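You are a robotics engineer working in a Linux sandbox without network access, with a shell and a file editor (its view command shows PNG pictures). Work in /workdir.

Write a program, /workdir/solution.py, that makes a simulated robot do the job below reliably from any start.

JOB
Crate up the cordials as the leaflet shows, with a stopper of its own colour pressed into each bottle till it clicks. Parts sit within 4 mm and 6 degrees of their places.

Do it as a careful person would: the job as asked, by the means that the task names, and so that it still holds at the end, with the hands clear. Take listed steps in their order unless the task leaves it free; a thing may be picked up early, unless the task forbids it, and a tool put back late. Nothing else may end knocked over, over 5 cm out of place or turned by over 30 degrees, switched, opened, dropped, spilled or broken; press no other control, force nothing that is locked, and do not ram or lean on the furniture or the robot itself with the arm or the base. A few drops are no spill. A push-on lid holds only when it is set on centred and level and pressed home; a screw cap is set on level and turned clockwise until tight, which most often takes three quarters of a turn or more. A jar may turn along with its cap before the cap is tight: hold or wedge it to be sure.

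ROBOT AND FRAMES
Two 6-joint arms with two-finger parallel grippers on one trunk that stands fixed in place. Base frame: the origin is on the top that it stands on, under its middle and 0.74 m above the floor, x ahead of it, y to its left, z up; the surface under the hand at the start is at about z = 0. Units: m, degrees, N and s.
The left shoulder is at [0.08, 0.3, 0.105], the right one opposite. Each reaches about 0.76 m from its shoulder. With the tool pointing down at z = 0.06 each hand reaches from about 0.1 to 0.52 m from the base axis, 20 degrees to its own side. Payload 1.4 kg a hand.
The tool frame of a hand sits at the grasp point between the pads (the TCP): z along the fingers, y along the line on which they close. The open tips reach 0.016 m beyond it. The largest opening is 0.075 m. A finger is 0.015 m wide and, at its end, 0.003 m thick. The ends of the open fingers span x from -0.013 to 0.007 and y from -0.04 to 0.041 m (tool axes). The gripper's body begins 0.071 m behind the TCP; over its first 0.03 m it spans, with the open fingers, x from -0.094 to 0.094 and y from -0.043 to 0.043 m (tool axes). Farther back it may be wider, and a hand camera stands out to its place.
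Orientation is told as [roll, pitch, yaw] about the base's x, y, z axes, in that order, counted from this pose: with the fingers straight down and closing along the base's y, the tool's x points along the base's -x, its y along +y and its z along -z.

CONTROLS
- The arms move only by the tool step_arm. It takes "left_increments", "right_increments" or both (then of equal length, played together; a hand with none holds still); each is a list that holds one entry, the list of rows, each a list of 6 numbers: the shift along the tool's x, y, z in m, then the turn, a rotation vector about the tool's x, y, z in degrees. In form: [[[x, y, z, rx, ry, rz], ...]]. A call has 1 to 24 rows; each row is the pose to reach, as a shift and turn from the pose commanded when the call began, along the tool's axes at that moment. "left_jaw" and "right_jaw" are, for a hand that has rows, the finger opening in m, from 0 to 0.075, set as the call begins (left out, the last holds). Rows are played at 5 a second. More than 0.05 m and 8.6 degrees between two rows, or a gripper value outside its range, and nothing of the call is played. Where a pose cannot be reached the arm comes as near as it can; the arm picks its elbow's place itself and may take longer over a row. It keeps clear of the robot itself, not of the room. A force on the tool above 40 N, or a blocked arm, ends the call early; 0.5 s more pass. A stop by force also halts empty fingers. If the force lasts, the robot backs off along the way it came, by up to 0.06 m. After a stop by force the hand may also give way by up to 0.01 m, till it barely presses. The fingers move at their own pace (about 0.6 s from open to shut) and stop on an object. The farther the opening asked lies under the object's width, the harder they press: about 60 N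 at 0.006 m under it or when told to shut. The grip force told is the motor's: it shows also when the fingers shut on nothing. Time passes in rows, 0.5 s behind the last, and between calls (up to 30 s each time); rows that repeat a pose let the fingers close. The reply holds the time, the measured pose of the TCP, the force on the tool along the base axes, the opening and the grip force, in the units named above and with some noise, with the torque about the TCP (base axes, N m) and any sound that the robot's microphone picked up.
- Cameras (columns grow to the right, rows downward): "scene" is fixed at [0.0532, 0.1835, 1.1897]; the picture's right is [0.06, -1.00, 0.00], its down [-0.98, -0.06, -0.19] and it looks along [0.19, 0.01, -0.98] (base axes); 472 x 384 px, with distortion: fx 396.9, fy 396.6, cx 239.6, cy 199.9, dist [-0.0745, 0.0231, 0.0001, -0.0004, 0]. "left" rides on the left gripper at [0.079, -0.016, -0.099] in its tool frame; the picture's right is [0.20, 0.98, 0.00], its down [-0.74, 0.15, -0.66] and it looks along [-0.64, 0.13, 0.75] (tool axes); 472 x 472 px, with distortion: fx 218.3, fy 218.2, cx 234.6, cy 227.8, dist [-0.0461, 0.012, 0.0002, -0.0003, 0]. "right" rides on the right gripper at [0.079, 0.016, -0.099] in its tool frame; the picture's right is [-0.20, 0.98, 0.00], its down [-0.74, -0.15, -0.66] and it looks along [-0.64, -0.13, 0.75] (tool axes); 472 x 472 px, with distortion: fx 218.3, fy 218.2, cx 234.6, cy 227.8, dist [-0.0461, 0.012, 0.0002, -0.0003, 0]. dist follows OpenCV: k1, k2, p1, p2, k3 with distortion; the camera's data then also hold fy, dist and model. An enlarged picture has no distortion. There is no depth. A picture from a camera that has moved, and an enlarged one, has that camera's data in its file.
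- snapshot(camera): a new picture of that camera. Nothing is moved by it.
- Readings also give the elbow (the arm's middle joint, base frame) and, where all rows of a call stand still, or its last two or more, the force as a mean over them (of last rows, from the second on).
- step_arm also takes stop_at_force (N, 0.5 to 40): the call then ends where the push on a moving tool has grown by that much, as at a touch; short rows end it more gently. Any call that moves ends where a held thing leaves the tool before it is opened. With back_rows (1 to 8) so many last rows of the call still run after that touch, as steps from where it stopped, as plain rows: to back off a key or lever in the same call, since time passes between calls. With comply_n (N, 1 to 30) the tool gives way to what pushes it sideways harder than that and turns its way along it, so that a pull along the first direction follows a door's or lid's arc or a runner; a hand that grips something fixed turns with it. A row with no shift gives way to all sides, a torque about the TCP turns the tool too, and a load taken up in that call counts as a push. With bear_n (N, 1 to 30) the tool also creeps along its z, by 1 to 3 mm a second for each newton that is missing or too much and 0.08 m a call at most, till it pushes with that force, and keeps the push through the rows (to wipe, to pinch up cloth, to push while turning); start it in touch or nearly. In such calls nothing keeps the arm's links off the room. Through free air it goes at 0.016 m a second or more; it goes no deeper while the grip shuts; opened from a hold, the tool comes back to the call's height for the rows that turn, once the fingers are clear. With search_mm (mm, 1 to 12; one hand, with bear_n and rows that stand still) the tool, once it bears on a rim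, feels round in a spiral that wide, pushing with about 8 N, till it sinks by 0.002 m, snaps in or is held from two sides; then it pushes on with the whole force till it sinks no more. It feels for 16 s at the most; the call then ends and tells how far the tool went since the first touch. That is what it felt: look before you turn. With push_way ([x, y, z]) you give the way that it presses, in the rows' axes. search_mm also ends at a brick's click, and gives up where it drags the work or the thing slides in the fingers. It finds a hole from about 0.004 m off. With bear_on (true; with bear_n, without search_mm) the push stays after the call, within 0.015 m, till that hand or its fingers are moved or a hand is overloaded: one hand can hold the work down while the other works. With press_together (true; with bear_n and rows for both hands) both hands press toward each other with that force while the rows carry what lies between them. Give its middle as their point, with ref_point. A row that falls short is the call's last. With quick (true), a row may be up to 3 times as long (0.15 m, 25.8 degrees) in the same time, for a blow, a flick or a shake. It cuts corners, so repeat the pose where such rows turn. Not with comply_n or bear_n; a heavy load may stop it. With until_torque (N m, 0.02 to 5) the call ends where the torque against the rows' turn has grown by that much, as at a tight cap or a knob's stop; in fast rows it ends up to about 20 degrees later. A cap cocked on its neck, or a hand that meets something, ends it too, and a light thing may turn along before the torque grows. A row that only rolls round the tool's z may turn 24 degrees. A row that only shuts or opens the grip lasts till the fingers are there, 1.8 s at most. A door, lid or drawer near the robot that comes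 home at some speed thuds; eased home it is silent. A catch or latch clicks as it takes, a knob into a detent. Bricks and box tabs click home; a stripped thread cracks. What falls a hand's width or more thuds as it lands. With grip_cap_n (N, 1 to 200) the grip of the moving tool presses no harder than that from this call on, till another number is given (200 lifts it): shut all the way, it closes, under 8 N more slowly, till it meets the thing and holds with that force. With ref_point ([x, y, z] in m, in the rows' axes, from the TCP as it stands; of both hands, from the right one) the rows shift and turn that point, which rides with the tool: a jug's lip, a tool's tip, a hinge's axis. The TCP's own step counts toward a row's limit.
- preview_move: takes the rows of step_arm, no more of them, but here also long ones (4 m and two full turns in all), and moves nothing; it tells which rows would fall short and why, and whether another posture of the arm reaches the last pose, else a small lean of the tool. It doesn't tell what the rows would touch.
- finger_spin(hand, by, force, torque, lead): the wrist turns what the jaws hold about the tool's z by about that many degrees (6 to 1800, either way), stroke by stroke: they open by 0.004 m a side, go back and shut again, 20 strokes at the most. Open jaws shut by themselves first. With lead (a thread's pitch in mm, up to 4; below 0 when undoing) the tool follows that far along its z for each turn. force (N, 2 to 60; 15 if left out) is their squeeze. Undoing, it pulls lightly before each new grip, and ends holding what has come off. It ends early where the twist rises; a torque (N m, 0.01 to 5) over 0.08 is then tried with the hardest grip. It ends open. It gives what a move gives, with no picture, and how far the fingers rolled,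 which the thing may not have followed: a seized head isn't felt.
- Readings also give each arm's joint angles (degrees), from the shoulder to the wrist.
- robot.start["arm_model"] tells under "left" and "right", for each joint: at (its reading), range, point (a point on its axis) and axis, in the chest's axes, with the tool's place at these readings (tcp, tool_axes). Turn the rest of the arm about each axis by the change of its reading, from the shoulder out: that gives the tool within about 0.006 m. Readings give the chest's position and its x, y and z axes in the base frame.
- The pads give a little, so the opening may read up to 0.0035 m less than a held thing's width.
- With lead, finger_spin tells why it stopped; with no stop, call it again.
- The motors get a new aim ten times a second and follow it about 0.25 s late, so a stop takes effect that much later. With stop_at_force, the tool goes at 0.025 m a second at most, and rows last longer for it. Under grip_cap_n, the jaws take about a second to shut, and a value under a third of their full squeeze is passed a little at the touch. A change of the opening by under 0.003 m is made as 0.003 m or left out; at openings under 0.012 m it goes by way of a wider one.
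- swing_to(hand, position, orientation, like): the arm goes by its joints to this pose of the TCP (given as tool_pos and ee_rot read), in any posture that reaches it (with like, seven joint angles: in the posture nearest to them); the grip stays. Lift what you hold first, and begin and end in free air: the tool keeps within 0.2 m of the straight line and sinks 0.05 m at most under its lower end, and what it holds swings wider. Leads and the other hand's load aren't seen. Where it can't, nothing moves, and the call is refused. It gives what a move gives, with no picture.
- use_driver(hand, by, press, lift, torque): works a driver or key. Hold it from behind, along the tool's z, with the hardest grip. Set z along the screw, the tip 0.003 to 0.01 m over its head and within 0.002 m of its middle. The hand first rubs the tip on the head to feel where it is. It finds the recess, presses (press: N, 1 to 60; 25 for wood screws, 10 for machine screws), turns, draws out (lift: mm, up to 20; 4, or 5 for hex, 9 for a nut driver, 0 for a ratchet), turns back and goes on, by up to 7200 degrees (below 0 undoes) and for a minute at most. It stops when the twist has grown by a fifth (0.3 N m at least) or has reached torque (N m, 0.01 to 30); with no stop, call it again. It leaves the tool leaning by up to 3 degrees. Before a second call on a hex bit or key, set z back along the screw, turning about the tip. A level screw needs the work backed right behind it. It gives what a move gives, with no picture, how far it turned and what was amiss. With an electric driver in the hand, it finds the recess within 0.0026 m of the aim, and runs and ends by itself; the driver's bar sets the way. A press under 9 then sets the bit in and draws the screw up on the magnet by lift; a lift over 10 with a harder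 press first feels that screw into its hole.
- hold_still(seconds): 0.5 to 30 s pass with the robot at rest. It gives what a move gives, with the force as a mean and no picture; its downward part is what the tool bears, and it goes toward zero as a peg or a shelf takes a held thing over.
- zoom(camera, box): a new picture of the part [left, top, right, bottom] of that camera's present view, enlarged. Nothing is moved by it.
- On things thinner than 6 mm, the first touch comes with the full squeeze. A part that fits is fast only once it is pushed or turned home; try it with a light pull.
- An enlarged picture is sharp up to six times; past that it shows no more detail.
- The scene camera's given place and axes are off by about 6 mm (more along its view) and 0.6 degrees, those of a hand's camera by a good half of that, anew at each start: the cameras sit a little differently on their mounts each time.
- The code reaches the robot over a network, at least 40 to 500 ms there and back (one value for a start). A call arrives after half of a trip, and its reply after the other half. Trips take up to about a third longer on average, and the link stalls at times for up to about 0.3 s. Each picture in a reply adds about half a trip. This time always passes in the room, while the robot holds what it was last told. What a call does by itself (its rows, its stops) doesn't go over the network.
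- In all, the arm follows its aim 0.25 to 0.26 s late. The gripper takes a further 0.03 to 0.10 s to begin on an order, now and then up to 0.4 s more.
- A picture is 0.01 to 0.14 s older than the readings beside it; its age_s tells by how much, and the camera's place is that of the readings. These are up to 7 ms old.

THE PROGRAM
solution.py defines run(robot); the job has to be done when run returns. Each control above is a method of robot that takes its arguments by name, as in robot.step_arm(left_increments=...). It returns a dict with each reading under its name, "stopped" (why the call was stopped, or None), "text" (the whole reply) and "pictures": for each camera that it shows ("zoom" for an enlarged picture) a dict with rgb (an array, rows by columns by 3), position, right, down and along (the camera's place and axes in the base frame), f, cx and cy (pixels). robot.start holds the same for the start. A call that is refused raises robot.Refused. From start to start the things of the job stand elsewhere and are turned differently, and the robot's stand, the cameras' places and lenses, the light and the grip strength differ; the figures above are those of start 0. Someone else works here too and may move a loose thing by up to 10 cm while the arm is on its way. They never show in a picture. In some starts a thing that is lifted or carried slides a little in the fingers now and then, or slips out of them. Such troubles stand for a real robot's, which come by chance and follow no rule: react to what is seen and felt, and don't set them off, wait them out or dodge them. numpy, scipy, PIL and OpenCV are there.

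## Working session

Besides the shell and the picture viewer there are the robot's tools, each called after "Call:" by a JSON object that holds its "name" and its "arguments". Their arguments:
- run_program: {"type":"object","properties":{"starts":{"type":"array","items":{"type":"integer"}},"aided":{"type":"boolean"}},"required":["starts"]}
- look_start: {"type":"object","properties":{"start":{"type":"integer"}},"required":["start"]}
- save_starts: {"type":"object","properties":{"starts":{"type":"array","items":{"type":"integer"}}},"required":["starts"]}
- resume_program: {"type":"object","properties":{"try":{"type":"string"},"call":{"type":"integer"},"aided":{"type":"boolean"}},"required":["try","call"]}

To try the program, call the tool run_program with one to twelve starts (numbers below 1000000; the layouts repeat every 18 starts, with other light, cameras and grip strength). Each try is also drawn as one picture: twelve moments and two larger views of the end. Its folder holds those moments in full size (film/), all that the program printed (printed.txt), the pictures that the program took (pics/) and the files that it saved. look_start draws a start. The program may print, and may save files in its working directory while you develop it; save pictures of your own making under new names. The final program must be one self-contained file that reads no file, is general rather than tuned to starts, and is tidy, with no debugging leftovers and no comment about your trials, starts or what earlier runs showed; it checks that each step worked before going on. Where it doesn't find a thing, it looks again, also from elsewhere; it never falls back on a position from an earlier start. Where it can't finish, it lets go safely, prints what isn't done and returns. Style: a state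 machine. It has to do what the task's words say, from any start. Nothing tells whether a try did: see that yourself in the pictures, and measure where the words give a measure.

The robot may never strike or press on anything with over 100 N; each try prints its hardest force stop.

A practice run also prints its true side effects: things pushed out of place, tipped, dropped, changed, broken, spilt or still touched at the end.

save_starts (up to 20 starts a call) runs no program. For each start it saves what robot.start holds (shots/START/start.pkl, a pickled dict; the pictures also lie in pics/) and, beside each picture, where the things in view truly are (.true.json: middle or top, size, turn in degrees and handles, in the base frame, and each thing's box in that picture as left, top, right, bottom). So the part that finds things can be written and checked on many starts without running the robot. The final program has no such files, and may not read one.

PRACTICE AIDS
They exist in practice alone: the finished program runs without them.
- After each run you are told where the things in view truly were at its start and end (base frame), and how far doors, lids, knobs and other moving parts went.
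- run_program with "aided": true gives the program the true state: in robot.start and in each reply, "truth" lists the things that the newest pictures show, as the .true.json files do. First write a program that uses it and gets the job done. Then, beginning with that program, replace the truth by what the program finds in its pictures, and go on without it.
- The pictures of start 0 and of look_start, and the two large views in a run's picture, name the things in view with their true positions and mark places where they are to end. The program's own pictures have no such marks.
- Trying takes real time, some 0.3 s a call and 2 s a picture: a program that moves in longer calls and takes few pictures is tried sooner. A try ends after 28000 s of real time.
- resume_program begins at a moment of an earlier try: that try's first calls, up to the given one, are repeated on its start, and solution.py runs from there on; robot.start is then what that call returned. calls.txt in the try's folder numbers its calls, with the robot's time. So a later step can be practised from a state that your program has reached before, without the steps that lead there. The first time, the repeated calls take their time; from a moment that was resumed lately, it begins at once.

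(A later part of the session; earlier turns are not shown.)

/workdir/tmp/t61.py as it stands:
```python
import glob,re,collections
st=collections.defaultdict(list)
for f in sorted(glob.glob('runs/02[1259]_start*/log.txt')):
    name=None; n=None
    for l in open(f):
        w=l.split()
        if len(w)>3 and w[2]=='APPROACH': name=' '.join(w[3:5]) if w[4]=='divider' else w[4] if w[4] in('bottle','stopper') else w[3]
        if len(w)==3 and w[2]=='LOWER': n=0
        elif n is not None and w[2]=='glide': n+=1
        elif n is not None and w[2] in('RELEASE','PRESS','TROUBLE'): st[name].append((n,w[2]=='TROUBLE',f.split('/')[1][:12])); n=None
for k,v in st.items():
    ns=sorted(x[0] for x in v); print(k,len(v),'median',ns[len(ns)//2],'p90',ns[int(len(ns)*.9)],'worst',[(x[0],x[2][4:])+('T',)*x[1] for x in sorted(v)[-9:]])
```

```bash
cd /workdir; cat src/plan.py; cat tmp/trace.py
```

```text
from look import *

# ---------------------------------------------------------------- choosing how to move a thing

HOVER = 0.035
NO_WAY = 30  # the price that stands for a move that can't be made


class Hold:
    """A way to hold a thing: a point of it, which lies so far down the pads, and the lean of the tool against it."""

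    def __init__(self, point, depth, lean, width, gap, price=0.0, heading=0, roll=0):
        self.point, self.width, self.opening = np.array(point, float), width, min(width + 2 * gap, OPEN)
        self.tool = tool_pose(point, heading * DEG, lean * DEG) @ turn(0, roll * DEG) @ pose((-PAD_MIDDLE, 0, -depth))
        self.price, self.presses = price + (min(abs(lean), 60) / 45) ** 2, abs(lean) < 56


def holds_for(thing):
    """The holds of a thing, and the turns about its own z that leave it the same."""
    shape, leans = thing.shape, (-40, -25, -12, 0, 10, 20, 28, 36, 44, 52, 60)
    if isinstance(shape, Crate):
        walls = [((0, s * 0.061, 0.074), 0.008, 0) for s in (-1, 1)]
        walls += [((s * 0.0915, y, 0.074), 0.01, 90) for s in (-1, 1) for y in (-0.028, 0.028)]
        return [Hold(point, -0.002, lean, width, 0.01, 0, heading + flip)
                for point, width, heading in walls for flip in (0, 180) for lean in leans], np.zeros(1)
    if isinstance(shape, Divider):
        places = (0, -0.058, 0.058) if shape.half > 0.07 else (-0.022, 0.022, -0.034, 0.034)
        return [Hold((x, 0, shape.height - down), 0, lean, 0.004, 0.009, 12 * abs(x))
                for x in places for down in (0.006, 0.02) for lean in leans], np.array([0, np.pi])
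    if isinstance(shape, Bottle):
        holds = [Hold((0, 0, 0.153), 0, lean, 0.028, 0.014) for lean in leans + (70, 80)]
        holds += [Hold((0, 0, 0.085), 0.002, lean, 0.052, 0.012, 1) for lean in (-75, 55, 64, 73, 90, 105, 120)]
    else:
        holds = [Hold((0, 0, 0.0145), FINGER_END - 0.007, 0, 0.029, 0.007, 4, roll=roll) for roll in (-90, 90)]
        for lean in leans + (-55, -70, -90, -110, -122, -135, -155, 70, 80, 90, 102, 115, 128, 140, 155, 180):
            beyond = 0.007 * abs(np.cos(lean * DEG)) + 0.01 * abs(np.sin(lean * DEG))
            height = shape.plug + 0.0005 + beyond if abs(lean) <= 60 else 0.022 if abs(lean) < 120 else 0.026 - beyond
            holds.append(Hold((0, 0, height), FINGER_END - 0.007, lean, 0.03, 0.011))
    return holds, np.arange(36) * np.pi / 18


class Spot:
    """A pose for a thing, counted from what bears it there. On its way down the thing meets guides at the entries."""

    def __init__(self, local, bearer=None, entries=(0.014,), price=0.0):
        self.local, self.bearer, self.entries, self.price = local, bearer, entries, price
        self.rise = entries[0] + 0.006

    @property
    def pose(self):
        return self.bearer.pose @ self.local if self.bearer else self.local

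    @property
    def in_neck(self):
        return self.bearer is not None and self.bearer.kind == "bottle"


def spot_of(thing):
    """The spot where a thing is now."""
    in_crate = thing.bearer is not None and thing.bearer.kind == "crate"
    return Spot(thing.place.value, thing.bearer, (Divider.height if in_crate else 0.015,))


class Leg:
    """One arm takes a thing from one spot to another. At each, the hold is turned about the thing's z."""
    MOST_FAILURES = 3

    def __init__(self, thing, way, source, target, turns, price):
        self.thing, (self.arm, self.hold), self.source, self.target = thing, way, source, target
        self.taking, self.setting, self.price = *turn(2, turns), price
        self.slant, self.planned, self.failures = np.eye(4), source.pose, 0

    @property
    def retreats(self):
        """Whether the leg has failed so often that the thing is only to be set down somewhere."""
        return self.failures >= self.MOST_FAILURES

    @property
    def slide(self):
        """How far the held thing has moved between the pads."""
        return norm(apply(self.hold.tool @ self.thing.place.value, self.hold.point) - self.hold.point)

    @property
    def finishes(self):
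        """A stopper that is held at a steep lean is only set in. It is pressed in a second leg."""
        return not self.target.in_neck or self.hold.presses or self.source.in_neck


def price_of(leg):
    return leg.price if leg else NO_WAY


class Planner:
    """Finds the cheapest chain of legs that brings a thing to its goal, by way of free spots on the table."""
    LEG_PRICE = 3.0

    def __init__(self, rig, thing, to_come=()):
        self.rig, self.thing = rig, thing
        self.holds, self.spins = holds_for(thing)
        self.others = [other for other in rig.known() if not other.rides_on(thing)]
        self.spaces = {arm: Space(arm, self.others, rig.fixed_balls(arm), rig.walls()) for arm in rig.arms.values()}
        for space in self.spaces.values():
            space.obstacles += to_come

    @cached_property
    def ways(self):
        return [(arm, hold) for arm in self.spaces for hold in self.holds if self.fits(arm, hold)]

    def fits(self, arm, hold):
        """Whether the palm keeps off the held thing, and the whole hand off what rides on that."""
        balls = moved_balls(self.thing.pose @ hold.tool, hand_balls(arm.hand, hold.opening))
        palm = balls[:len(PALM_BALLS) + len(CAMERA_BALLS)]
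        return all(part.gap(palm if part is self.thing else balls) > 0.003
                   for part in self.rig.known() if part.rides_on(self.thing))

    def own_price(self, arm, hold):
        """A way of holding costs more for each failure with one like it."""
        return hold.price + 1.5 * sum(arm is tried and np.abs(hold.tool - like.tool).max() < 0.22
                                      for tried, like in self.thing.failed_ways)

    def prices(self, arm, hold, spot):
        """The price of having the tool at a spot, for each turn of the hold about the thing."""
        space, tools = self.spaces[arm], spot.pose @ turn(2, self.spins) @ hold.tool
        again = self.LEG_PRICE * (1 + (self.thing.bearer is spot.bearer)) * (spot.in_neck and not hold.presses)
        Q = space.solve(lifted(tools[:, None], np.array([0, 0.3, 1]) * max(spot.rise, HOVER)))
        prices, ok = np.full(len(tools), np.inf), ~np.isnan(Q).any((1, 2))
        if ok.any():
            Q = Q[ok]
            room = space.clearance(Q.reshape(-1, 6), hand_balls(arm.hand, hold.opening)).reshape(-1, 3).min(1)
            strain = np.maximum(1 - space.slack(Q).min(1) / (12 * DEG), 0) ** 2
            awkward = 0.5 * Q[:, 0, 4] ** 2 + 0.1 * Q[:, 0, 5] ** 2
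            prices[ok] = np.where(room > 0.001, 4 * np.maximum(1 - room / 0.014, 0) ** 2 + 4 * strain + awkward, np.inf)
        return prices + again

    def table(self, spot):
        """Prices for each way of holding (rows) and each turn (columns)."""
        return np.array([self.prices(*way, spot) for way in self.ways])

    def room(self, T):
        """How near the thing would come to any other at this pose."""
        balls = moved_balls(T, self.thing.shape.balls)
        return min(other.gap(balls) for other in self.others)

    def free_spots(self, count, halts):
        """Spots on the table with room about them. The table reaches at least as far back as the arms' feet."""
        rng, spots, ahead = self.rig.rng, [], self.rig.walls()[:, :3]
        rear = np.min([ahead @ arm.foot.value[:3, 3] for arm in self.spaces], 0) + 0.05
        sides = np.clip([other.middle[1] for other in self.others] + [-0.38, 0.38], -0.5, 0.5)
        holders = [other for other in self.others if other.kind in ("crate", "rack")]
        for _ in range(40 * count if halts else 0):
            T = flat_pose(rng.uniform(0.14, 0.52), rng.uniform(sides.min(), sides.max()), rng.uniform(-np.pi, np.pi))
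            T = T @ halts[len(spots) % len(halts)]
            room = self.room(T) * (ahead @ T[:3, 3] > rear).all()
            if room > 0.025 and all(norm((holder.pose - T)[:2, 3]) >= 0.1 for holder in holders):
                spots.append(Spot(T, price=self.LEG_PRICE + 2 * max(1 - room / 0.07, 0)))
            if len(spots) == count:
                break
        return spots

    def first_leg(self, goal):
        """The first leg of the cheapest chain, or None. Its price is that of the whole chain."""
        source, spots, tables = spot_of(self.thing), [goal], [self.table(goal)]
        if np.isinf(tables[0]).all():
            return None
        start, own = self.table(source), np.array([self.own_price(*way) for way in self.ways])
        halts = self.thing.shape.halts(source.pose[2, 2])
        for batch in range(5):
            least = np.array([table.min(1) for table in tables])
            onward = np.r_[0, np.full(len(spots) - 1, np.inf)]
            for _ in range(3):
                by_way = (least + onward[:, None]).min(0) + own
                onward[1:] = (least + by_way).min(1)[1:] + [spot.price for spot in spots[1:]]
            totals = start.min(1) + own + least + onward[:, None]
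            if totals.min() < 5 + 3 * batch or not halts or np.isinf(start).all():
                break
            more = self.free_spots(12, halts)
            spots, tables = spots + more, tables + [self.table(spot) for spot in more]
        if np.isinf(totals.min()):
            return None
        k, way = np.unravel_index(totals.argmin(), totals.shape)
        turns = self.spins[[start[way].argmin(), tables[k][way].argmin()]]
        return Leg(self.thing, self.ways[way], source, spots[k], turns, totals.min())

    def redirect(self, leg, spots):
        """Aims a leg at the cheapest of these spots, for the thing as it truly lies in the fingers.

        Where it must, the thing comes down a little aslant. Returns whether there is a way.
        """
        hold, tool, angles, prices = copy(leg.hold), inv(self.thing.place.value), (0, 2, -2, 4, -4), []
        slants = [pose(R=rot(tool[:3, 1] * angle * DEG)) for angle in angles]
        for angle, slant in zip(angles, slants):
            hold.tool = slant @ tool
            prices.append([self.prices(leg.arm, hold, spot) + spot.price + 1.5 * abs(angle) for spot in spots])
        if np.isinf(prices).all():
            return False
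        i, k, spin = np.unravel_index(np.argmin(prices), np.shape(prices))
        leg.target, leg.setting, leg.slant = spots[k], turn(2, self.spins[spin]), slants[i]
        return True


# ---- dev trace
import functools as _ft, pickle as _pk, os as _os
np.set_printoptions(precision=1, suppress=True, linewidth=220)
_log = open('log.txt', 'w'); _S = {'t': 0, 'truth': [], 'job': None, 'n': 0, 'pic': 0, 'seen': {}, 'stop': None}; _marks = []; _verd = []
def note(*a): print('%4d %4.0fs' % (_S['n'], _S['t']), *a, file=_log, flush=True)
_FL = dict(purple='plum', yellow='apple', pink='rhubarb', plum='plum', apple='apple', rhubarb='rhubarb')
def _tname(x):
    n = x['name'].split(); return n[-1] if n[-1] in ('crate', 'rack', 'block', 'leaflet') else x['name'] if n[-1] == 'divider' else _FL.get(n[0], '') + ' ' + n[-1]
def _near(t):
    xs = [x for x in _S['truth'] if _tname(x) == t.name]
    return min(xs, key=lambda x: norm(x['centre'] - t.middle)) if xs and t.known else None
def _err(t):
    x = _near(t); return '' if x is None else 'err%s tilt %.1f/%.0f' % ((t.middle - x['centre']) * 1e3, tilt_of(t.pose) / DEG, x.get('tilt', -1))
def _wrap(cls, name, after):
    f = getattr(cls, name)
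    @_ft.wraps(f)
    def g(self, *a, **k):
        r = f(self, *a, **k); after(self, r, *a, **k); return r
    setattr(cls, name, g)
def _cam(rig, view): return next(n for n, l in rig.lenses.items() if l.camera == view.camera)
def _call(rig, r, name, **k):
    _S['n'] += 1; _S['t'] = r.get('time_s', _S['t']); _S['pic'] += len(r.get('pictures', {})); _S['force'] = {h: r.get(h + '_ft_force') for h in HANDS}
    if r.get('pictures') and 'truth' in r:
        _S['truth'] = r['truth']['things'] if isinstance(r['truth'], dict) else r['truth']
        for x in _S['truth']:
            old = _S['seen'].setdefault(x['name'], []); c = np.array(x['centre']); held = any(a.load and a.load.name == _tname(x) for a in rig.arms.values()) or _S['job'].leg and _S['job'].leg.thing.name == _tname(x) and _S['state'] in ('verify', 'release')
            if all(norm(c - o) > 0.007 for o in old):
                if _S['t'] > 100 and not held: note('TRUTH NEW', x['name'], c * 1e3, x.get('yaw'), x.get('tilt'))
                old.append(c)
    if r.get('stopped'): note('STOPPED', r['stopped'][:150])
    for l in r['text'].splitlines():
        if any(w in l for w in ('sound', 'click', 'thud', 'heard', 'reach')): note('TEXT', l[:150])
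_wrap(Rig, 'call', _call)
def _fit(rig, r, view, wanted=None, search=True):
    j = _S['job']; cam = _cam(rig, view)
    if wanted: return
    _marks.append((_S['n'], cam, {t.name + str(k): (o.uv, o.trust) for k, (t, o) in enumerate(r.items()) if hasattr(o, 'trust')}))
    if j.leg and view.focal[0] not in (rig.lenses[cam].focal[0],):
        ts = [j.leg.thing] + ([j.leg.target.bearer] if j.leg.target.bearer and j.leg.arm.load else [])
        s = ' | '.join('%s n%d s%.2f %s' % (t.kind, len(r[t].edge), r[t].support, _err(t)) for t in ts if t in r)
        if j.leg.arm.load: s += ' miss %s' % (j.leg.arm.miss(j.setting_pose(), j.key_points()).mean(0) * 1e3)
        note('  fit', cam, s)
    else: note('  fit', cam, ' '.join('%.2f' % o.support for o in r.values()))
_wrap(Rig, 'fit', _fit)
def _verdict(l, r, thing, outlines, paints):
    o = outlines.get(thing); x = _near(thing); a = paints.agreement(thing, l.rig.known(), l.rig.balls()) if thing.flavour else (0, 0)
    _verd.append(dict(n=_S['n'], state=_S['state'], cam=_cam(l.rig, paints.view), f=paints.view.focal[0], name=thing.name, v=r, seen=a[0], match=a[1], ne=len(o.edge) if o else 0, sup=o.support if o else 0, err=None if x is None else thing.middle - x['centre'], tilt=(tilt_of(thing.pose) / DEG, x and x.get('tilt')), bearer=type(thing.bearer).__name__, pos=thing.middle))
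    if r < 0: note('  NEG', thing.name, _cam(l.rig, paints.view), 'seen %.2f match %.2f' % a, 'n%d s%.2f' % (_verd[-1]['ne'], _verd[-1]['sup']), _err(thing))
_wrap(Lookout, 'verdict', _verdict)
_wrap(Lookout, 'better_pose', lambda l, r, t, *a: r is not None and note('  BETTER', t.name, untwist(inv(t.pose) @ r) * np.repeat([1e3, 1 / DEG], 3), _err(t)))
_wrap(Survey, 'accept', lambda s, r, t, T, view: note('  FOUND', t.name, _cam(s.rig, view), t.middle * 1e3, _err(t)))
_wrap(Survey, 'lose', lambda s, r, t: note('  LOST', t.name, t.middle * 1e3))
def _glide(arm, r, T, *a, **k):
    j = _S['job']; P = j.key_points() if arm.load else np.zeros((1, 3))
    note('    glide', arm.hand[0], 'miss', arm.miss(T, P).mean(0) * 1e3, 'h %.1f' % (j.height() * 1e3) if arm.load else '', 'push %.1f' % arm.push, 'F', np.round(_S['force'][arm.hand]), 'jaw %.1f' % (arm.jaw * 1e3), 'tilt %.1f' % (norm(rotvec((inv(T) @ arm.pose)[:3, :3])) / DEG))
_wrap(Drive, 'glide', _glide)
_wrap(Pilot, 'go', lambda p, r, arm, q, *a, **k: note('   go', arm.hand, (q / DEG).round(), 'miss', arm.miss(forward(arm.foot.value, q), np.zeros((1, 3)))[0] * 1e3))
def _state(name):
    f = getattr(Job, name)
    @_ft.wraps(f)
    def g(self, *a):
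        _S['job'] = self; l = self.leg; _S['state'] = name
        note(name.upper(), *([l.thing.name, l.thing.middle * 1e3, l.arm.hand, 'lean %.0f' % (np.arctan2(l.hold.tool[0, 2], -l.hold.tool[2, 2]) / DEG), l.hold.point * 1e3, 'price %.1f' % l.price, 'to', l.target.pose[:3, 3] * 1e3] if name == 'approach' else []))
        if name == 'choose' and not self.legs:
            for t in self.rig.things: note('  THING', t.name, t.middle * 1e3 if t.known else 'MISSING', _err(t), 'unproven' * (t in self.survey.unproven))
            for a_ in self.rig.arms.values(): note('   zero', a_.zero.value / DEG, 'mount', untwist(inv(a_.nominal_mount) @ a_.mount.value) * np.repeat([1e3, 1 / DEG], 3), 'sd', np.sqrt(np.diag(self.rig.belief.covariance)[a_.mount.rows][:3]) * 1e3)
        if name in ('choose', 'recover', 'search'):
            robot, self.rig.robot = self.rig.robot, None; _os.makedirs('ck', exist_ok=True)
            try: _pk.dump((name, _dump(self)), open('ck/%04d.pkl' % _S['n'], 'wb'))
            except Exception as e: note('ck failed', repr(e))
            self.rig.robot = robot
        if _S['stop'] and _S['stop'](self, name): return None
        try: return f(self, *a)
        except Trouble as e: note('TROUBLE', e); raise
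    setattr(Job, name, g)
class _P(_pk.Pickler):
    def persistent_id(s, o): return o.__name__ if isinstance(o, type) and globals().get(o.__name__) is o and o.__module__ == Job.__module__ else None
class _U(_pk.Unpickler):
    def persistent_load(s, n): return globals()[n]
def _dump(job):
    import io, zlib; b = io.BytesIO(); rgb = {n: l.rgb for n, l in job.rig.lenses.items()}
    for l in job.rig.lenses.values(): l.rgb = None
    try: _P(b, 4).dump(job)
    finally:
        for n, l in job.rig.lenses.items(): l.rgb = rgb[n]
    return zlib.compress(b.getvalue(), 1)
def _load(fn):
    import io, zlib; name, b = _pk.load(open(fn, 'rb')); return name, _U(io.BytesIO(zlib.decompress(b))).load()
for _n in 'prepare search choose approach reach grasp draw lift carry align lower press release verify recover trace inspect give_up report'.split():
    if hasattr(Job, _n): _state(_n)
_run0 = run
def run(robot):
    try: _run0(robot)
    finally:
        _pk.dump(_marks, open('marks.pkl', 'wb')); _pk.dump(_verd, open('verd.pkl', 'wb')); print('pictures', _S['pic'], 'time', _S['t'], 'rss', __import__('resource').getrusage(0).ru_maxrss // 1024)
```

```bash
cd /workdir; ./lg 029_start100 95 260 | grep -v "fit scene 0" | cut -c1-150 | head -170
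```

```text
 95 glide l miss [ 2.7 -3. 22.4] h 60.4 push 0.0 F [ 0. -2. 12.] jaw 2.9 tilt 2.7
 96 glide l miss [-0.5 0.4 0.6] h 66.0 push 0.0 F [-3. 4. -3.] jaw 2.9 tilt 0.5
 97 glide l miss [ 0.8 -0.7 -0.7] h 64.7 push 0.0 F [ 1. -1. 2.] jaw 2.9 tilt 0.2
 98 glide l miss [-0.5 0.7 -0.7] h 64.7 push 0.0 F [ 2. -1. 0.] jaw 2.9 tilt 0.2
 99 glide l miss [-0.6 0.9 -0.5] h 59.2 push 0.0 F [ 2. -1. 0.] jaw 2.9 tilt 0.2
 100 glide l miss [ 1.4 -1.5 21.8] h 57.4 push 0.0 F [ 1. -2. 9.] jaw 2.9 tilt 2.4
 101 glide l miss [-0.1 -2.4 6. ] h 56.4 push 2.5 F [-3. 1. 3.] jaw 2.9 tilt 0.8
 102 glide l miss [-0.6 0.8 0.6] h 62.0 push 0.0 F [-3. 2. -2.] jaw 2.9 tilt 0.3
 103 glide l miss [0.1 1. 1.2] h 62.6 push 0.0 F [ 2. -1. 1.] jaw 2.9 tilt 0.2
 104 glide l miss [-0.5 0.7 0.6] h 62.1 push 0.0 F [ 4. -2. 2.] jaw 2.9 tilt 0.2
 105 glide l miss [-0.1 0.5 -1.2] h 55.9 push 0.0 F [ 4. -3. 2.] jaw 2.9 tilt 0.1
 106 glide l miss [ 3.8 -4.8 14.3] h 47.3 push 0.0 F [-1. -0. 8.] jaw 2.9 tilt 2.3
 107 glide l miss [-1. -1.5 -0.4] h 51.9 push 0.0 F [-4. 2. -3.] jaw 2.9 tilt 0.3
 108 glide l miss [ 0.9 -0.2 -0.6] h 51.8 push 0.0 F [-2. 1. -2.] jaw 2.9 tilt 0.3
 109 glide l miss [ 0.2 0. -0.2] h 52.1 push 0.0 F [-3. 1. -2.] jaw 2.9 tilt 0.2
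 110 glide l miss [ 2.1 -0.6 19.7] h 47.8 push 0.0 F [ 2. -0. 9.] jaw 2.9 tilt 2.0
 111 glide l miss [ 1.5 -0.9 7. ] h 47.8 push 2.5 F [-2. 1. 2.] jaw 2.9 tilt 1.0
 112 glide l miss [0.7 0.6 0.5] h 53.3 push 0.0 F [-4. 3. -3.] jaw 2.9 tilt 0.1
 113 glide l miss [ 1.8 -0.4 16.7] h 46.0 push 0.0 F [ 3. -2. 9.] jaw 2.9 tilt 1.5
 114 glide l miss [ 1.8 -1.1 7.2] h 46.2 push 4.0 F [-3. 1. 4.] jaw 2.9 tilt 1.0
 115 glide l miss [-0.4 -1.4 -0.4] h 50.8 push 0.0 F [-0. -0. 0.] jaw 2.9 tilt 0.5
 116 glide l miss [ 0.2 0.3 -1.5] h 49.7 push 0.0 F [ 5. -4. 3.] jaw 2.9 tilt 0.2
 117 glide l miss [ 1.8 0.4 20.8] h 46.6 push 0.0 F [ 2. -2. 10.] jaw 2.9 tilt 2.1
 118 glide l miss [ 1.7 -0.8 7.3] h 46.9 push 5.5 F [-2. 1. 7.] jaw 2.9 tilt 1.0
 119 glide l miss [-0.9 1.7 -2. ] h 49.9 push 0.0 F [-1. 1. -2.] jaw 2.9 tilt 0.3
 120 glide l miss [-0.2 1.1 -0.1] h 51.8 push 0.0 F [-3. 2. -4.] jaw 2.9 tilt 0.2
 121 glide l miss [ 1. 0.7 -0.4] h 51.5 push 0.0 F [ 4. -3. 3.] jaw 2.9 tilt 0.2
 122 glide l miss [-0.3 1.1 -0.6] h 51.3 push 0.0 F [ 0. 1. -2.] jaw 2.9 tilt 0.2
 123 glide l miss [ 0.8 -0.1 18.3] h 45.6 push 0.0 F [ 3. -1. 9.] jaw 2.9 tilt 1.7
 124 glide l miss [ 1.7 -1.2 7.2] h 45.9 push 7.0 F [-2. 1. 7.] jaw 2.9 tilt 1.1
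 125 glide l miss [-2.2 -0.5 0.1] h 50.9 push 0.0 F [-1. 0. -1.] jaw 2.9 tilt 0.6
 126 glide l miss [ 0.9 -0.7 1.6] h 52.4 push 0.0 F [-4. 2. -3.] jaw 2.9 tilt 0.3
 127 glide l miss [ 0.8 -0.7 -0.4] h 50.5 push 0.0 F [ 0. -1. 2.] jaw 2.9 tilt 0.2
 128 glide l miss [-0. 1.1 -0.7] h 50.1 push 0.0 F [-2. 2. -2.] jaw 2.9 tilt 0.3
 129 glide l miss [ 0.2 -0.3 18.1] h 44.3 push 0.0 F [ 2. -1. 9.] jaw 2.9 tilt 1.7
 130 glide l miss [ 2.1 -1.8 5. ] h 42.3 push 8.5 F [-3. -1. 8.] jaw 2.9 tilt 1.0
 131 glide l miss [-2.5 -1.4 0.4] h 47.6 push 0.0 F [-1. -0. -3.] jaw 2.9 tilt 0.5
 132 glide l miss [-0.1 -1.7 1.5] h 48.8 push 0.0 F [-4. 2. -2.] jaw 2.9 tilt 0.4
 133 glide l miss [-0.8 0.9 -2.4] h 44.9 push 0.0 F [ 1. -1. 2.] jaw 2.9 tilt 0.2
 134 glide l miss [-0.4 1.2 -1.2] h 46.1 push 0.0 F [-2. 2. -3.] jaw 2.9 tilt 0.2
 135 glide l miss [0.4 0.4 1.8] h 49.1 push 0.0 F [-3. 3. -3.] jaw 2.9 tilt 0.3
 136 glide l miss [ 1.1 -0.7 16.6] h 41.7 push 0.0 F [ 3. -3. 9.] jaw 2.9 tilt 1.4
 137 glide l miss [ 1. -1.3 7.3] h 42.0 push 2.5 F [-2. 2. 3.] jaw 2.9 tilt 0.8
 138 glide l miss [-0. 0.9 -1.1] h 46.0 push 0.0 F [-0. 0. -1.] jaw 2.9 tilt 0.3
 139 glide l miss [ 1.8 -1. 1.1] h 48.1 push 0.0 F [ 3. -1. -0.] jaw 2.9 tilt 0.4
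 140 glide l miss [-1.5 1.3 0.6] h 47.7 push 0.0 F [2. 0. 1.] jaw 2.9 tilt 0.2
 141 glide l miss [ 0.6 -1.3 2. ] h 49.0 push 0.0 F [-3. 1. -1.] jaw 2.9 tilt 0.3
 142 glide l miss [-1.2 0.1 -3.6] h 43.5 push 0.0 F [-0. -0. -0.] jaw 2.9 tilt 0.3
 143 glide l miss [-2. 1.1 -1.8] h 45.2 push 0.0 F [-4. 2. -1.] jaw 2.9 tilt 0.5
 144 glide l miss [ 1.5 -1.2 2.9] h 49.9 push 0.0 F [ 0. -0. -0.] jaw 2.9 tilt 0.4
 145 glide l miss [ 2.3 -0.3 15.7] h 41.6 push 0.0 F [-0. 0. 5.] jaw 2.9 tilt 1.8
 146 glide l miss [ 3.4 -0.6 6.9] h 41.5 push 4.0 F [-3. 2. 3.] jaw 2.9 tilt 1.0
 147 glide l miss [-2.5 -0.5 -1.8] h 44.7 push 0.0 F [-4. 2. -2.] jaw 2.9 tilt 0.4
 148 glide l miss [ 0.3 -1.3 -0.1] h 46.4 push 0.0 F [ 1. -1. -1.] jaw 2.9 tilt 0.1
 149 glide l miss [ 0.7 0.3 -0.4] h 46.1 push 0.0 F [ 3. -4. 2.] jaw 2.9 tilt 0.2
 150 glide l miss [0.5 0.7 1.8] h 48.3 push 0.0 F [-1. 1. -2.] jaw 2.9 tilt 0.1
 151 glide l miss [ 2.3 -0.2 16.3] h 40.6 push 0.0 F [ 2. -2. 8.] jaw 2.9 tilt 1.6
 152 glide l miss [ 3.4 -0.8 7.6] h 41.2 push 5.5 F [-0. -1. 8.] jaw 2.9 tilt 1.4
 153 glide l miss [-0.4 0. -1.7] h 44.4 push 0.0 F [-1. 1. -1.] jaw 2.9 tilt 0.3
 154 glide l miss [ 0.3 -0.2 18.8] h 39.2 push 0.0 F [ 2. -1. 9.] jaw 2.9 tilt 1.6
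 155 glide l miss [ 1.3 -1.9 5.9] h 38.2 push 7.0 F [-1. -0. 9.] jaw 2.9 tilt 0.8
 156 glide l miss [-1.9 0.2 -0. ] h 43.1 push 0.0 F [-3. 2. -2.] jaw 2.9 tilt 0.3
 157 glide l miss [1.9 0.1 0.3] h 43.4 push 0.0 F [-3. 3. -2.] jaw 2.9 tilt 0.4
 158 glide l miss [ 0.1 0.8 -0.5] h 42.7 push 0.0 F [-2. -0. -0.] jaw 2.9 tilt 0.1
 159 glide l miss [ 3.3 -0.9 12.7] h 31.3 push 0.0 F [ 1. -2. 8.] jaw 2.9 tilt 1.4
 160 glide l miss [-0.4 0.3 -2.7] h 33.7 push 0.0 F [-3. 2. -2.] jaw 2.9 tilt 0.7
 161 glide l miss [-0.2 0.1 0.6] h 37.0 push 0.0 F [-1. 2. -2.] jaw 2.9 tilt 0.3
 162 glide l miss [ 1.4 -2.8 14.1] h 27.1 push 0.0 F [ 1. -2. 10.] jaw 2.9 tilt 1.4
 163 glide l miss [-0.9 1.3 -1.2] h 30.8 push 0.0 F [-4. 2. -2.] jaw 2.9 tilt 0.1
 164 glide l miss [-0.7 0.8 -1.7] h 30.4 push 0.0 F [-3. 3. -2.] jaw 2.9 tilt 0.2
 165 glide l miss [ 0. 0.5 -0.1] h 32.0 push 0.0 F [-3. 2. -2.] jaw 2.9 tilt 0.1
 166 glide l miss [-0.9 0.1 18.9] h 26.9 push 0.0 F [ 0. 2. 11.] jaw 2.9 tilt 1.0
 167 glide l miss [ 0.3 -1.1 9.3] h 29.2 push 4.0 F [-3. 3. 6.] jaw 2.9 tilt 1.0
 168 glide l miss [-2.2 -4. -0.7] h 33.5 push 0.0 F [-4. 4. -3.] jaw 2.9 tilt 0.6
 169 glide l miss [-0.4 -1.1 -0.8] h 33.4 push 0.0 F [ 3. -2. 0.] jaw 2.9 tilt 0.4
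 170 glide l miss [-0.9 1.1 -2.8] h 31.4 push 0.0 F [ 4. -3. 1.] jaw 2.9 tilt 0.3
 171 glide l miss [0.9 0.2 0.5] h 34.7 push 0.0 F [-1. 1. -2.] jaw 2.9 tilt 0.2
 171 TROUBLE the long divider does not go into its place
 171 RECOVER
 171 LIFT
 172 glide l miss [-0.4 -1.3 0.7] h 78.7 push 0.0 F [-4. 3. -3.] jaw 2.9 tilt 0.3
 175 fit left long divider n148 s0.17 err[ 2.9 -3.5 -6.2] tilt 0.5/28 | crate n139 s0.53 err[ 0.5 11.4 -0.2] tilt 0.2/0 miss [ 1.7 1.9 78. ]
 175 fit right long divider n206 s0.18 err[ 2.9 -3.4 -6.2] tilt 0.5/28 | crate n178 s0.84 err[ 0.5 11.5 -0.2] tilt 0.2/0 miss [ 1.7 1.9 78. ]
 175 fit scene long divider n59 s0.19 err[ 2.9 -3.3 -6.2] tilt 0.5/28 | crate n169 s0.84 err[ 0.5 11.6 -0.2] tilt 0.2/0 miss [ 1.7 1.9 78. ]
 175 BETTER long divider [ 4.1 1.3 -14.7 0.7 -9.3 0.2] err[ 2.9 -3.3 -6.2] tilt 0.5/28
 175 fit left long divider n127 s0.23 err[ 3. -0.6 -21.4] tilt 9.7/28 | crate n147 s0.50 err[ 0.4 11.4 -0.2] tilt 0.2/0 miss [ 4.1 -1.8 63.4]
 175 fit right long divider n205 s0.19 err[ 3.1 -0.5 -21.4] tilt 9.7/28 | crate n174 s0.83 err[ 0.5 11.5 -0.2] tilt 0.2/0 miss [ 4.1 -1.8 63.4]
 175 fit scene long divider n70 s0.43 err[ 2.5 0.2 -22.2] tilt 8.3/28 | crate n170 s0.84 err[ 0.4 11.6 -0.2] tilt 0.2/0 miss [ 3.2 -0.2 62.4]
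 175 fit left long divider n148 s0.16 err[ 2.8 -3.6 -6.4] tilt 0.5/28 | crate n138 s0.52 err[ 0.3 11.5 -0.2] tilt 0.2/0 miss [ 1.7 1.6 77.8]
 175 fit right long divider n206 s0.17 err[ 2.8 -3.6 -6.4] tilt 0.5/28 | crate n180 s0.85 err[ 0.3 11.5 -0.2] tilt 0.2/0 miss [ 1.7 1.6 77.8]
 175 fit scene long divider n59 s0.18 err[ 2.7 -3.5 -6.4] tilt 0.6/28 | crate n170 s0.84 err[ 0.3 11.6 -0.2] tilt 0.2/0 miss [ 1.7 1.6 77.8]
 175 BETTER long divider [ 9.9 -1.7 -2.4 -1.3 -8.4 0.4] err[ 2.7 -3.5 -6.4] tilt 0.6/28
 175 fit left long divider n142 s0.15 err[ 2.5 -6.9 -9.1] tilt 8.8/28 | crate n144 s0.50 err[-0.1 11.9 -0.2] tilt 0.2/0 miss [ 2.6 -8.3 75.6]
 175 fit right long divider n207 s0.18 err[ 2.5 -6.9 -9.1] tilt 8.8/28 | crate n176 s0.84 err[-0.1 11.9 -0.2] tilt 0.2/0 miss [ 2.6 -8.3 75.6]
 175 fit scene long divider n73 s0.38 err[ 1.8 -6.3 -8.1] tilt 8.1/28 | crate n163 s0.83 err[-0.2 12.1 -0.2] tilt 0.2/0 miss [ 1.7 -7.5 76.5]
 175 TROUBLE the long divider is not seen in the fingers
 175 RECOVER
 175 LIFT
 176 glide l miss [ 0.2 0. -0.2] h 79.6 push 0.0 F [-3. 2. -3.] jaw 2.9 tilt 0.3
 179 fit left long divider n148 s0.17 err[ 3. -3.4 -6.2] tilt 0.2/29 | crate n141 s0.52 err[ 0.5 11.3 -0.2] tilt 0.2/0 miss [ 0.5 3.2 79. ]
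 179 fit right long divider n205 s0.24 err[ 3. -3.3 -6.2] tilt 0.2/29 | crate n177 s0.83 err[ 0.6 11.4 -0.2] tilt 0.2/0 miss [ 0.5 3.2 79. ]
 179 fit scene long divider n62 s0.19 err[ 3. -3.3 -6.2] tilt 0.2/29 | crate n165 s0.83 err[ 0.5 11.5 -0.2] tilt 0.2/0 miss [ 0.5 3.2 79. ]
 179 fit left long divider n146 s0.17 err[ 2.9 -3.5 -6.4] tilt 0.2/29 | crate n141 s0.52 err[ 0.4 11.4 -0.2] tilt 0.2/0 miss [ 0.6 2.9 78.8]
 179 fit right long divider n206 s0.15 err[ 2.9 -3.5 -6.4] tilt 0.2/29 | crate n178 s0.84 err[ 0.4 11.4 -0.2] tilt 0.2/0 miss [ 0.6 2.9 78.8]
 179 fit scene long divider n62 s0.21 err[ 2.9 -3.5 -6.4] tilt 0.2/29 | crate n165 s0.83 err[ 0.3 11.5 -0.2] tilt 0.2/0 miss [ 0.6 2.9 78.8]
 179 BETTER long divider [ -4.2 0.6 43.5 -0.1 -12. 1.2] err[ 2.9 -3.5 -6.4] tilt 0.2/29
 179 fit left long divider n146 s0.13 err[-0.1 9.3 35.8] tilt 12.3/29 | crate n89 s0.64 err[ 0.8 11.3 -0.2] tilt 0.2/0 miss [ -0.4 7.2 122. ]
 179 fit right long divider n142 s0.28 err[ 0.2 8.7 35.4] tilt 15.6/29 | crate n256 s0.64 err[ 0.8 11.3 -0.2] tilt 0.2/0 miss [ 0.3 4.2 122.1]
 179 fit scene long divider n61 s0.37 err[ 0.1 8.8 35.4] tilt 15.6/29 | crate n168 s0.84 err[ 0.7 11.3 -0.2] tilt 0.2/0 miss [ 0.2 4.1 122.2]
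 179 TROUBLE the long divider is not seen in the fingers
 179 RECOVER
 179 LIFT
 180 glide l miss [ 1.3 -0.7 -1.1] h 79.8 push 0.0 F [-2. 0. -2.] jaw 2.9 tilt 0.0
 183 fit left long divider n147 s0.18 err[ 2.6 -2.9 -7.1] tilt 0.2/29 | crate n143 s0.50 err[ 0.3 11.4 -0.2] tilt 0.2/0 miss [ 0.3 3.6 79.1]
 183 fit right long divider n205 s0.24 err[ 2.7 -2.8 -7. ] tilt 0.2/29 | crate n180 s0.82 err[ 0.4 11.5 -0.2] tilt 0.2/0 miss [ 0.4 3.6 79.2]
 183 fit scene long divider n62 s0.18 err[ 2.6 -2.7 -7. ] tilt 0.2/29 | crate n165 s0.83 err[ 0.3 11.6 -0.2] tilt 0.2/0 miss [ 0.4 3.6 79.2]
 183 BETTER long divider [-41.7 -1.4 -2.7 -0.6 23.4 0.2] err[ 2.6 -2.7 -7. ] tilt 0.2/29
 183 fit left long divider n164 s0.35 err[ -5.5 22.3 -13.9] tilt 26.3/29 | crate n97 s0.69 err[-0.3 11.8 -0.2] tilt 0.2/0 miss [-12.5 46.7 76.7]
 183 fit right long divider n190 s0.17 err[ -5.4 22.3 -13.9] tilt 26.3/29 | crate n193 s0.80 err[-0.2 11.9 -0.2] tilt 0.2/0 miss [-12.5 46.7 76.7]
 183 fit scene long divider n58 s0.24 err[ -5.5 22.4 -13.9] tilt 26.3/29 | crate n176 s0.83 err[-0.3 12. -0.2] tilt 0.2/0 miss [-12.5 46.7 76.7]
 183 fit left long divider n147 s0.19 err[ 2.2 -2.9 -7.4] tilt 0.3/29 | crate n138 s0.49 err[-0.1 11.8 -0.2] tilt 0.2/0 miss [ 0.4 3.1 78.8]
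 183 fit right long divider n206 s0.17 err[ 2.2 -2.9 -7.4] tilt 0.3/29 | crate n179 s0.83 err[-0.1 11.8 -0.2] tilt 0.2/0 miss [ 0.4 3.1 78.8]
 183 fit scene long divider n63 s0.21 err[ 2.1 -2.8 -7.4] tilt 0.3/29 | crate n166 s0.83 err[-0.1 12. -0.2] tilt 0.2/0 miss [ 0.4 3.1 78.8]
 184 CARRY
 186 go left [ 8. 24. -14. -16. -29. -74.] miss [ 0.1 -0.5 0. ]
 186 ALIGN
 190 fit left long divider n151 s0.33 err[-5. 4.8 -7.7] tilt 0.7/27 miss [ 1. 1.5 30.7]
 190 fit right long divider n149 s0.23 err[-4.7 4.8 -7.6] tilt 0.7/27 miss [ 1. 1.6 30.8]
 190 fit scene long divider n149 s0.16 err[-4.5 4.5 -7.4] tilt 0.6/27 miss [ 0.9 1.9 30.9]
 190 BETTER long divider [-16.6 -2. -9.6 -1.2 6.7 0.8] err[-4.5 4.5 -7.4] tilt 0.6/27
 190 fit left long divider n144 s0.39 err[-10.1 15.5 -20.2] tilt 6.0/27 miss [-6.6 16.1 18.5]
 190 fit right long divider n126 s0.23 err[ -9.8 15.5 -20.1] tilt 6.0/27 miss [-6.6 16.2 18.5]
 190 fit scene long divider n109 s0.23 err[ -9.5 15. -19.9] tilt 6.0/27 miss [-6.6 16.6 18.7]
 190 fit left long divider n152 s0.32 err[-5. 3.6 -6.2] tilt 1.7/27 miss [-0. 2.8 32.2]
 190 fit right long divider n149 s0.19 err[-5. 3.8 -6.1] tilt 1.7/27 miss [-0. 2.9 32.3]
 190 fit scene long divider n149 s0.16 err[-4.9 3.9 -6. ] tilt 1.7/27 miss [-0. 3. 32.4]
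 190 BETTER long divider [-10.8 -1. -17.4 -0.7 3.8 0.6] err[-4.9 3.9 -6. ] tilt 1.7/27
 190 fit left long divider n123 s0.34 err[ -9.4 13.1 -24.7] tilt 5.0/27 miss [-5.7 14.3 13.9]
 190 fit right long divider n127 s0.18 err[ -9.3 13.3 -24.6] tilt 5.0/27 miss [-5.7 14.4 14. ]
 190 fit scene long divider n105 s0.12 err[ -9.3 13.5 -24.6] tilt 5.0/27 miss [-5.7 14.4 14. ]
 190 LOWER
 191 glide l miss [0.3 0.2 9.1] h 27.1 push 0.0 F [3. 1. 8.] jaw 2.9 tilt 0.8
 192 glide l miss [0.5 0.5 6.9] h 27.0 push 1.0 F [0. 2. 7.] jaw 2.9 tilt 0.9
 193 glide l miss [ 0.7 0.2 -3.4] h 28.7 push 0.0 F [-1. 1. 0.] jaw 2.9 tilt 0.3
 194 glide l miss [ 0.5 0.1 -2.4] h 29.7 push 0.0 F [ 1. 0. -1.] jaw 2.9 tilt 0.3
 195 glide l miss [ 0.2 1. -2.2] h 29.8 push 0.0 F [-1. 0. -2.] jaw 2.9 tilt 0.3
 196 glide l miss [1. 0.5 0.6] h 32.7 push 0.0 F [4. 2. 0.] jaw 2.9 tilt 0.3
 197 glide l miss [ 0. -1.3 9.7] h 27.7 push 0.0 F [3. 1. 4.] jaw 2.9 tilt 0.9
 198 glide l miss [ 0.8 -1.6 6.7] h 27.4 push 2.5 F [-2. 1. 7.] jaw 2.9 tilt 1.1
 199 glide l miss [ 0.7 1.4 -3.4] h 29.0 push 0.0 F [-6. -1. -3.] jaw 2.9 tilt 0.3
 200 glide l miss [ 1. 0.8 -3. ] h 29.4 push 0.0 F [ 1. 1. -0.] jaw 2.9 tilt 0.3
 201 glide l miss [ 0.8 0.3 -2.8] h 29.6 push 0.0 F [-1. -0. -2.] jaw 2.9 tilt 0.2
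 202 glide l miss [ 0.7 -0. -2.5] h 29.9 push 0.0 F [ 1. 0. -1.] jaw 2.9 tilt 0.2
 203 glide l miss [ 0. -0.1 9.9] h 27.9 push 0.0 F [3. 2. 5.] jaw 2.9 tilt 1.0
 204 glide l miss [ 1.3 -0.6 7.1] h 28.0 push 4.0 F [-3. -0. 7.] jaw 2.9 tilt 1.1
 205 glide l miss [-0.7 -2.3 -4.3] h 28.7 push 0.0 F [-4. -1. -2.] jaw 2.9 tilt 0.5
 206 glide l miss [-0.7 -1.8 -3.3] h 29.7 push 0.0 F [-2. -1. -3.] jaw 2.9 tilt 0.4
 207 glide l miss [-0.9 -0.7 -1.8] h 31.2 push 0.0 F [-1. -2. -3.] jaw 2.9 tilt 0.3
 208 glide l miss [-0.7 -0.5 -0.7] h 32.3 push 0.0 F [-0. -1. -3.] jaw 2.9 tilt 0.3
 209 glide l miss [-1.4 -0.7 10. ] h 28.0 push 0.0 F [4. 1. 7.] jaw 2.9 tilt 0.3
 210 glide l miss [-0.4 -1.1 6.3] h 27.3 push 5.5 F [-5. -1. 8.] jaw 2.9 tilt 0.9
 211 glide l miss [ 1.6 1.3 -4.2] h 28.0 push 0.0 F [-4. -1. -1.] jaw 2.9 tilt 0.4
 212 glide l miss [ 1.7 1. -2.1] h 30.2 push 0.0 F [-2. 0. -2.] jaw 2.9 tilt 0.3
 213 glide l miss [ 2. 0.8 -0.5] h 31.8 push 0.0 F [-1. 0. -1.] jaw 2.9 tilt 0.3
 214 glide l miss [ 1.6 0.7 -0.8] h 31.5 push 0.0 F [4. 1. 2.] jaw 2.9 tilt 0.2
 215 glide l miss [ 1.5 0.6 -0.8] h 31.5 push 0.0 F [2. 1. 0.] jaw 2.9 tilt 0.2
 216 glide l miss [1.3 0.2 9.8] h 27.8 push 0.0 F [5. 3. 7.] jaw 2.9 tilt 1.2
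 217 glide l miss [ 2.8 -1.2 6.9] h 27.8 push 7.0 F [-3. 1. 11.] jaw 2.9 tilt 1.3
 218 glide l miss [-2.1 -1. -4.5] h 28.2 push 0.0 F [-4. -0. -2.] jaw 2.9 tilt 0.9
 219 glide l miss [-1.3 0.2 -3.5] h 29.2 push 0.0 F [-0. -0. -2.] jaw 2.9 tilt 0.7
```

```bash
cd /workdir; ./lg 029_start100 68 95 | grep -v "fit scene 0" | cut -c1-170 | tail -45; ./py tmp/t61.py
```

```text
 68 fit left long divider n184 s0.76 err[-5. 11.7 0.1] tilt 0.3/0
 69 glide l miss [-1.9 0.4 -2.6] push 0.0 F [7. 2. 2.] jaw 22.3 tilt 0.6
 70 glide l miss [2.3 0.7 1.8] push 0.0 F [ 1. -1. -1.] jaw 22.3 tilt 0.5
 71 glide l miss [0.2 1.1 1.3] push 0.0 F [3. 0. 0.] jaw 22.3 tilt 0.1
 71 GRASP
 72 LIFT
 73 glide l miss [ 0.5 0.3 -1.5] h 29.3 push 0.0 F [-3. -1. -2.] jaw 2.9 tilt 0.2
 75 fit left long divider n150 s0.83 err[-5.8 12.4 -0.5] tilt 0.2/0 miss [ 99.1 281.9 29.7]
 75 fit scene long divider n142 s0.83 err[-5.3 11.3 -0.5] tilt 0.2/0 miss [ 99.8 280.4 29.7]
 76 CARRY
 78 go left [-39. 17. -14. -25. -17. -34.] miss [2.6 2.7 1.6]
 78 ALIGN
 82 fit left long divider n148 s0.79 err[-0.8 11.2 0.1] tilt 0.6/0 | crate n132 s0.77 err[-0.3 11.3 -0.2] tilt 0.1/0 miss [ 2.8 2.6 85.3]
 82 fit right long divider n197 s0.80 err[ 0.4 10.3 0.5] tilt 0.7/0 | crate n204 s0.82 err[ 0.6 10.4 -0.2] tilt 0.1/0 miss [ 3.1 2.6 85.7]
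 82 fit scene long divider n61 s0.88 err[ 0.4 10.4 0.5] tilt 0.7/0 | crate n182 s0.82 err[ 0.7 10.5 -0.2] tilt 0.1/0 miss [ 3. 2.5 85.7]
 83 glide l miss [ 2.8 0.7 -3.1] h 68.9 push 0.0 F [-1. 1. -1.] jaw 2.9 tilt 0.2
 84 glide l miss [-0.2 1. -1.8] h 70.2 push 0.0 F [ 0. 0. -3.] jaw 2.9 tilt 0.4
 85 glide l miss [ 2.2 -1.8 2.4] h 74.4 push 0.0 F [ 0. 0. -3.] jaw 2.9 tilt 0.5
 86 glide l miss [ 0.3 -1. 1.1] h 73.1 push 0.0 F [ 3. -2. 2.] jaw 2.9 tilt 0.3
 89 fit left long divider n147 s0.80 err[-0.4 12.2 0.4] tilt 0.4/0 | crate n158 s0.77 err[ 0.1 11.6 -0.2] tilt 0.1/0 miss [-1.3 -0.4 71.6]
 89 fit right long divider n205 s0.77 err[ 0.3 11.6 0.7] tilt 0.4/0 | crate n200 s0.83 err[ 0.6 11.1 -0.2] tilt 0.2/0 miss [-1.1 -0.6 71.9]
 89 fit scene long divider n56 s0.83 err[ 0.4 11.5 0.7] tilt 0.4/0 | crate n185 s0.81 err[ 0.8 11.1 -0.2] tilt 0.2/0 miss [-1.1 -0.6 71.9]
 90 glide l miss [-1.8 -0.5 -0.2] h 71.8 push 0.0 F [-2. 2. -2.] jaw 2.9 tilt 0.4
 91 glide l miss [ 0.9 -1.7 1.5] h 73.5 push 0.0 F [-3. 2. -2.] jaw 2.9 tilt 0.5
 92 glide l miss [-0.4 -0. -0. ] h 72.0 push 0.0 F [ 4. -4. 3.] jaw 2.9 tilt 0.1
 92 LOWER
 93 glide l miss [-1.4 1.4 0.1] h 67.1 push 0.0 F [ 3. -2. 2.] jaw 2.9 tilt 0.1
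 94 glide l miss [-1.6 1.1 4.4] h 66.4 push 0.0 F [ 0. -0. 4.] jaw 2.9 tilt 0.1
 95 glide l miss [ 2.7 -3. 22.4] h 60.4 push 0.0 F [ 0. -2. 12.] jaw 2.9 tilt 2.7
long divider 53 median 9 p90 46 worst [(14, 'start103'), (17, 'start100'), (45, 'start100', 'T'), (46, 'start102', 'T'), (48, 'start102', 'T'), (48, 'start102', 'T'), (51, 'start102', 'T'), (58, 'start102', 'T'), (79, 'start100', 'T')]
short divider 88 median 13 p90 14 worst [(14, 'start100'), (14, 'start104'), (14, 'start105'), (14, 'start106'), (14, 'start107'), (14, 'start96'), (14, 'start97'), (14, 'start99'), (20, 'start104')]
bottle 270 median 11 p90 12 worst [(12, 'start97'), (12, 'start97'), (12, 'start99'), (12, 'start99'), (12, 'start99'), (12, 'start99'), (15, 'start83'), (16, 'start82'), (29, 'start91')]
stopper 286 median 6 p90 7 worst [(7, 'start96'), (7, 'start96'), (7, 'start97'), (7, 'start99'), (14, 'start77'), (16, 'start75'), (42, 'start78', 'T'), (44, 'start78', 'T'), (44, 'start78', 'T')]
```

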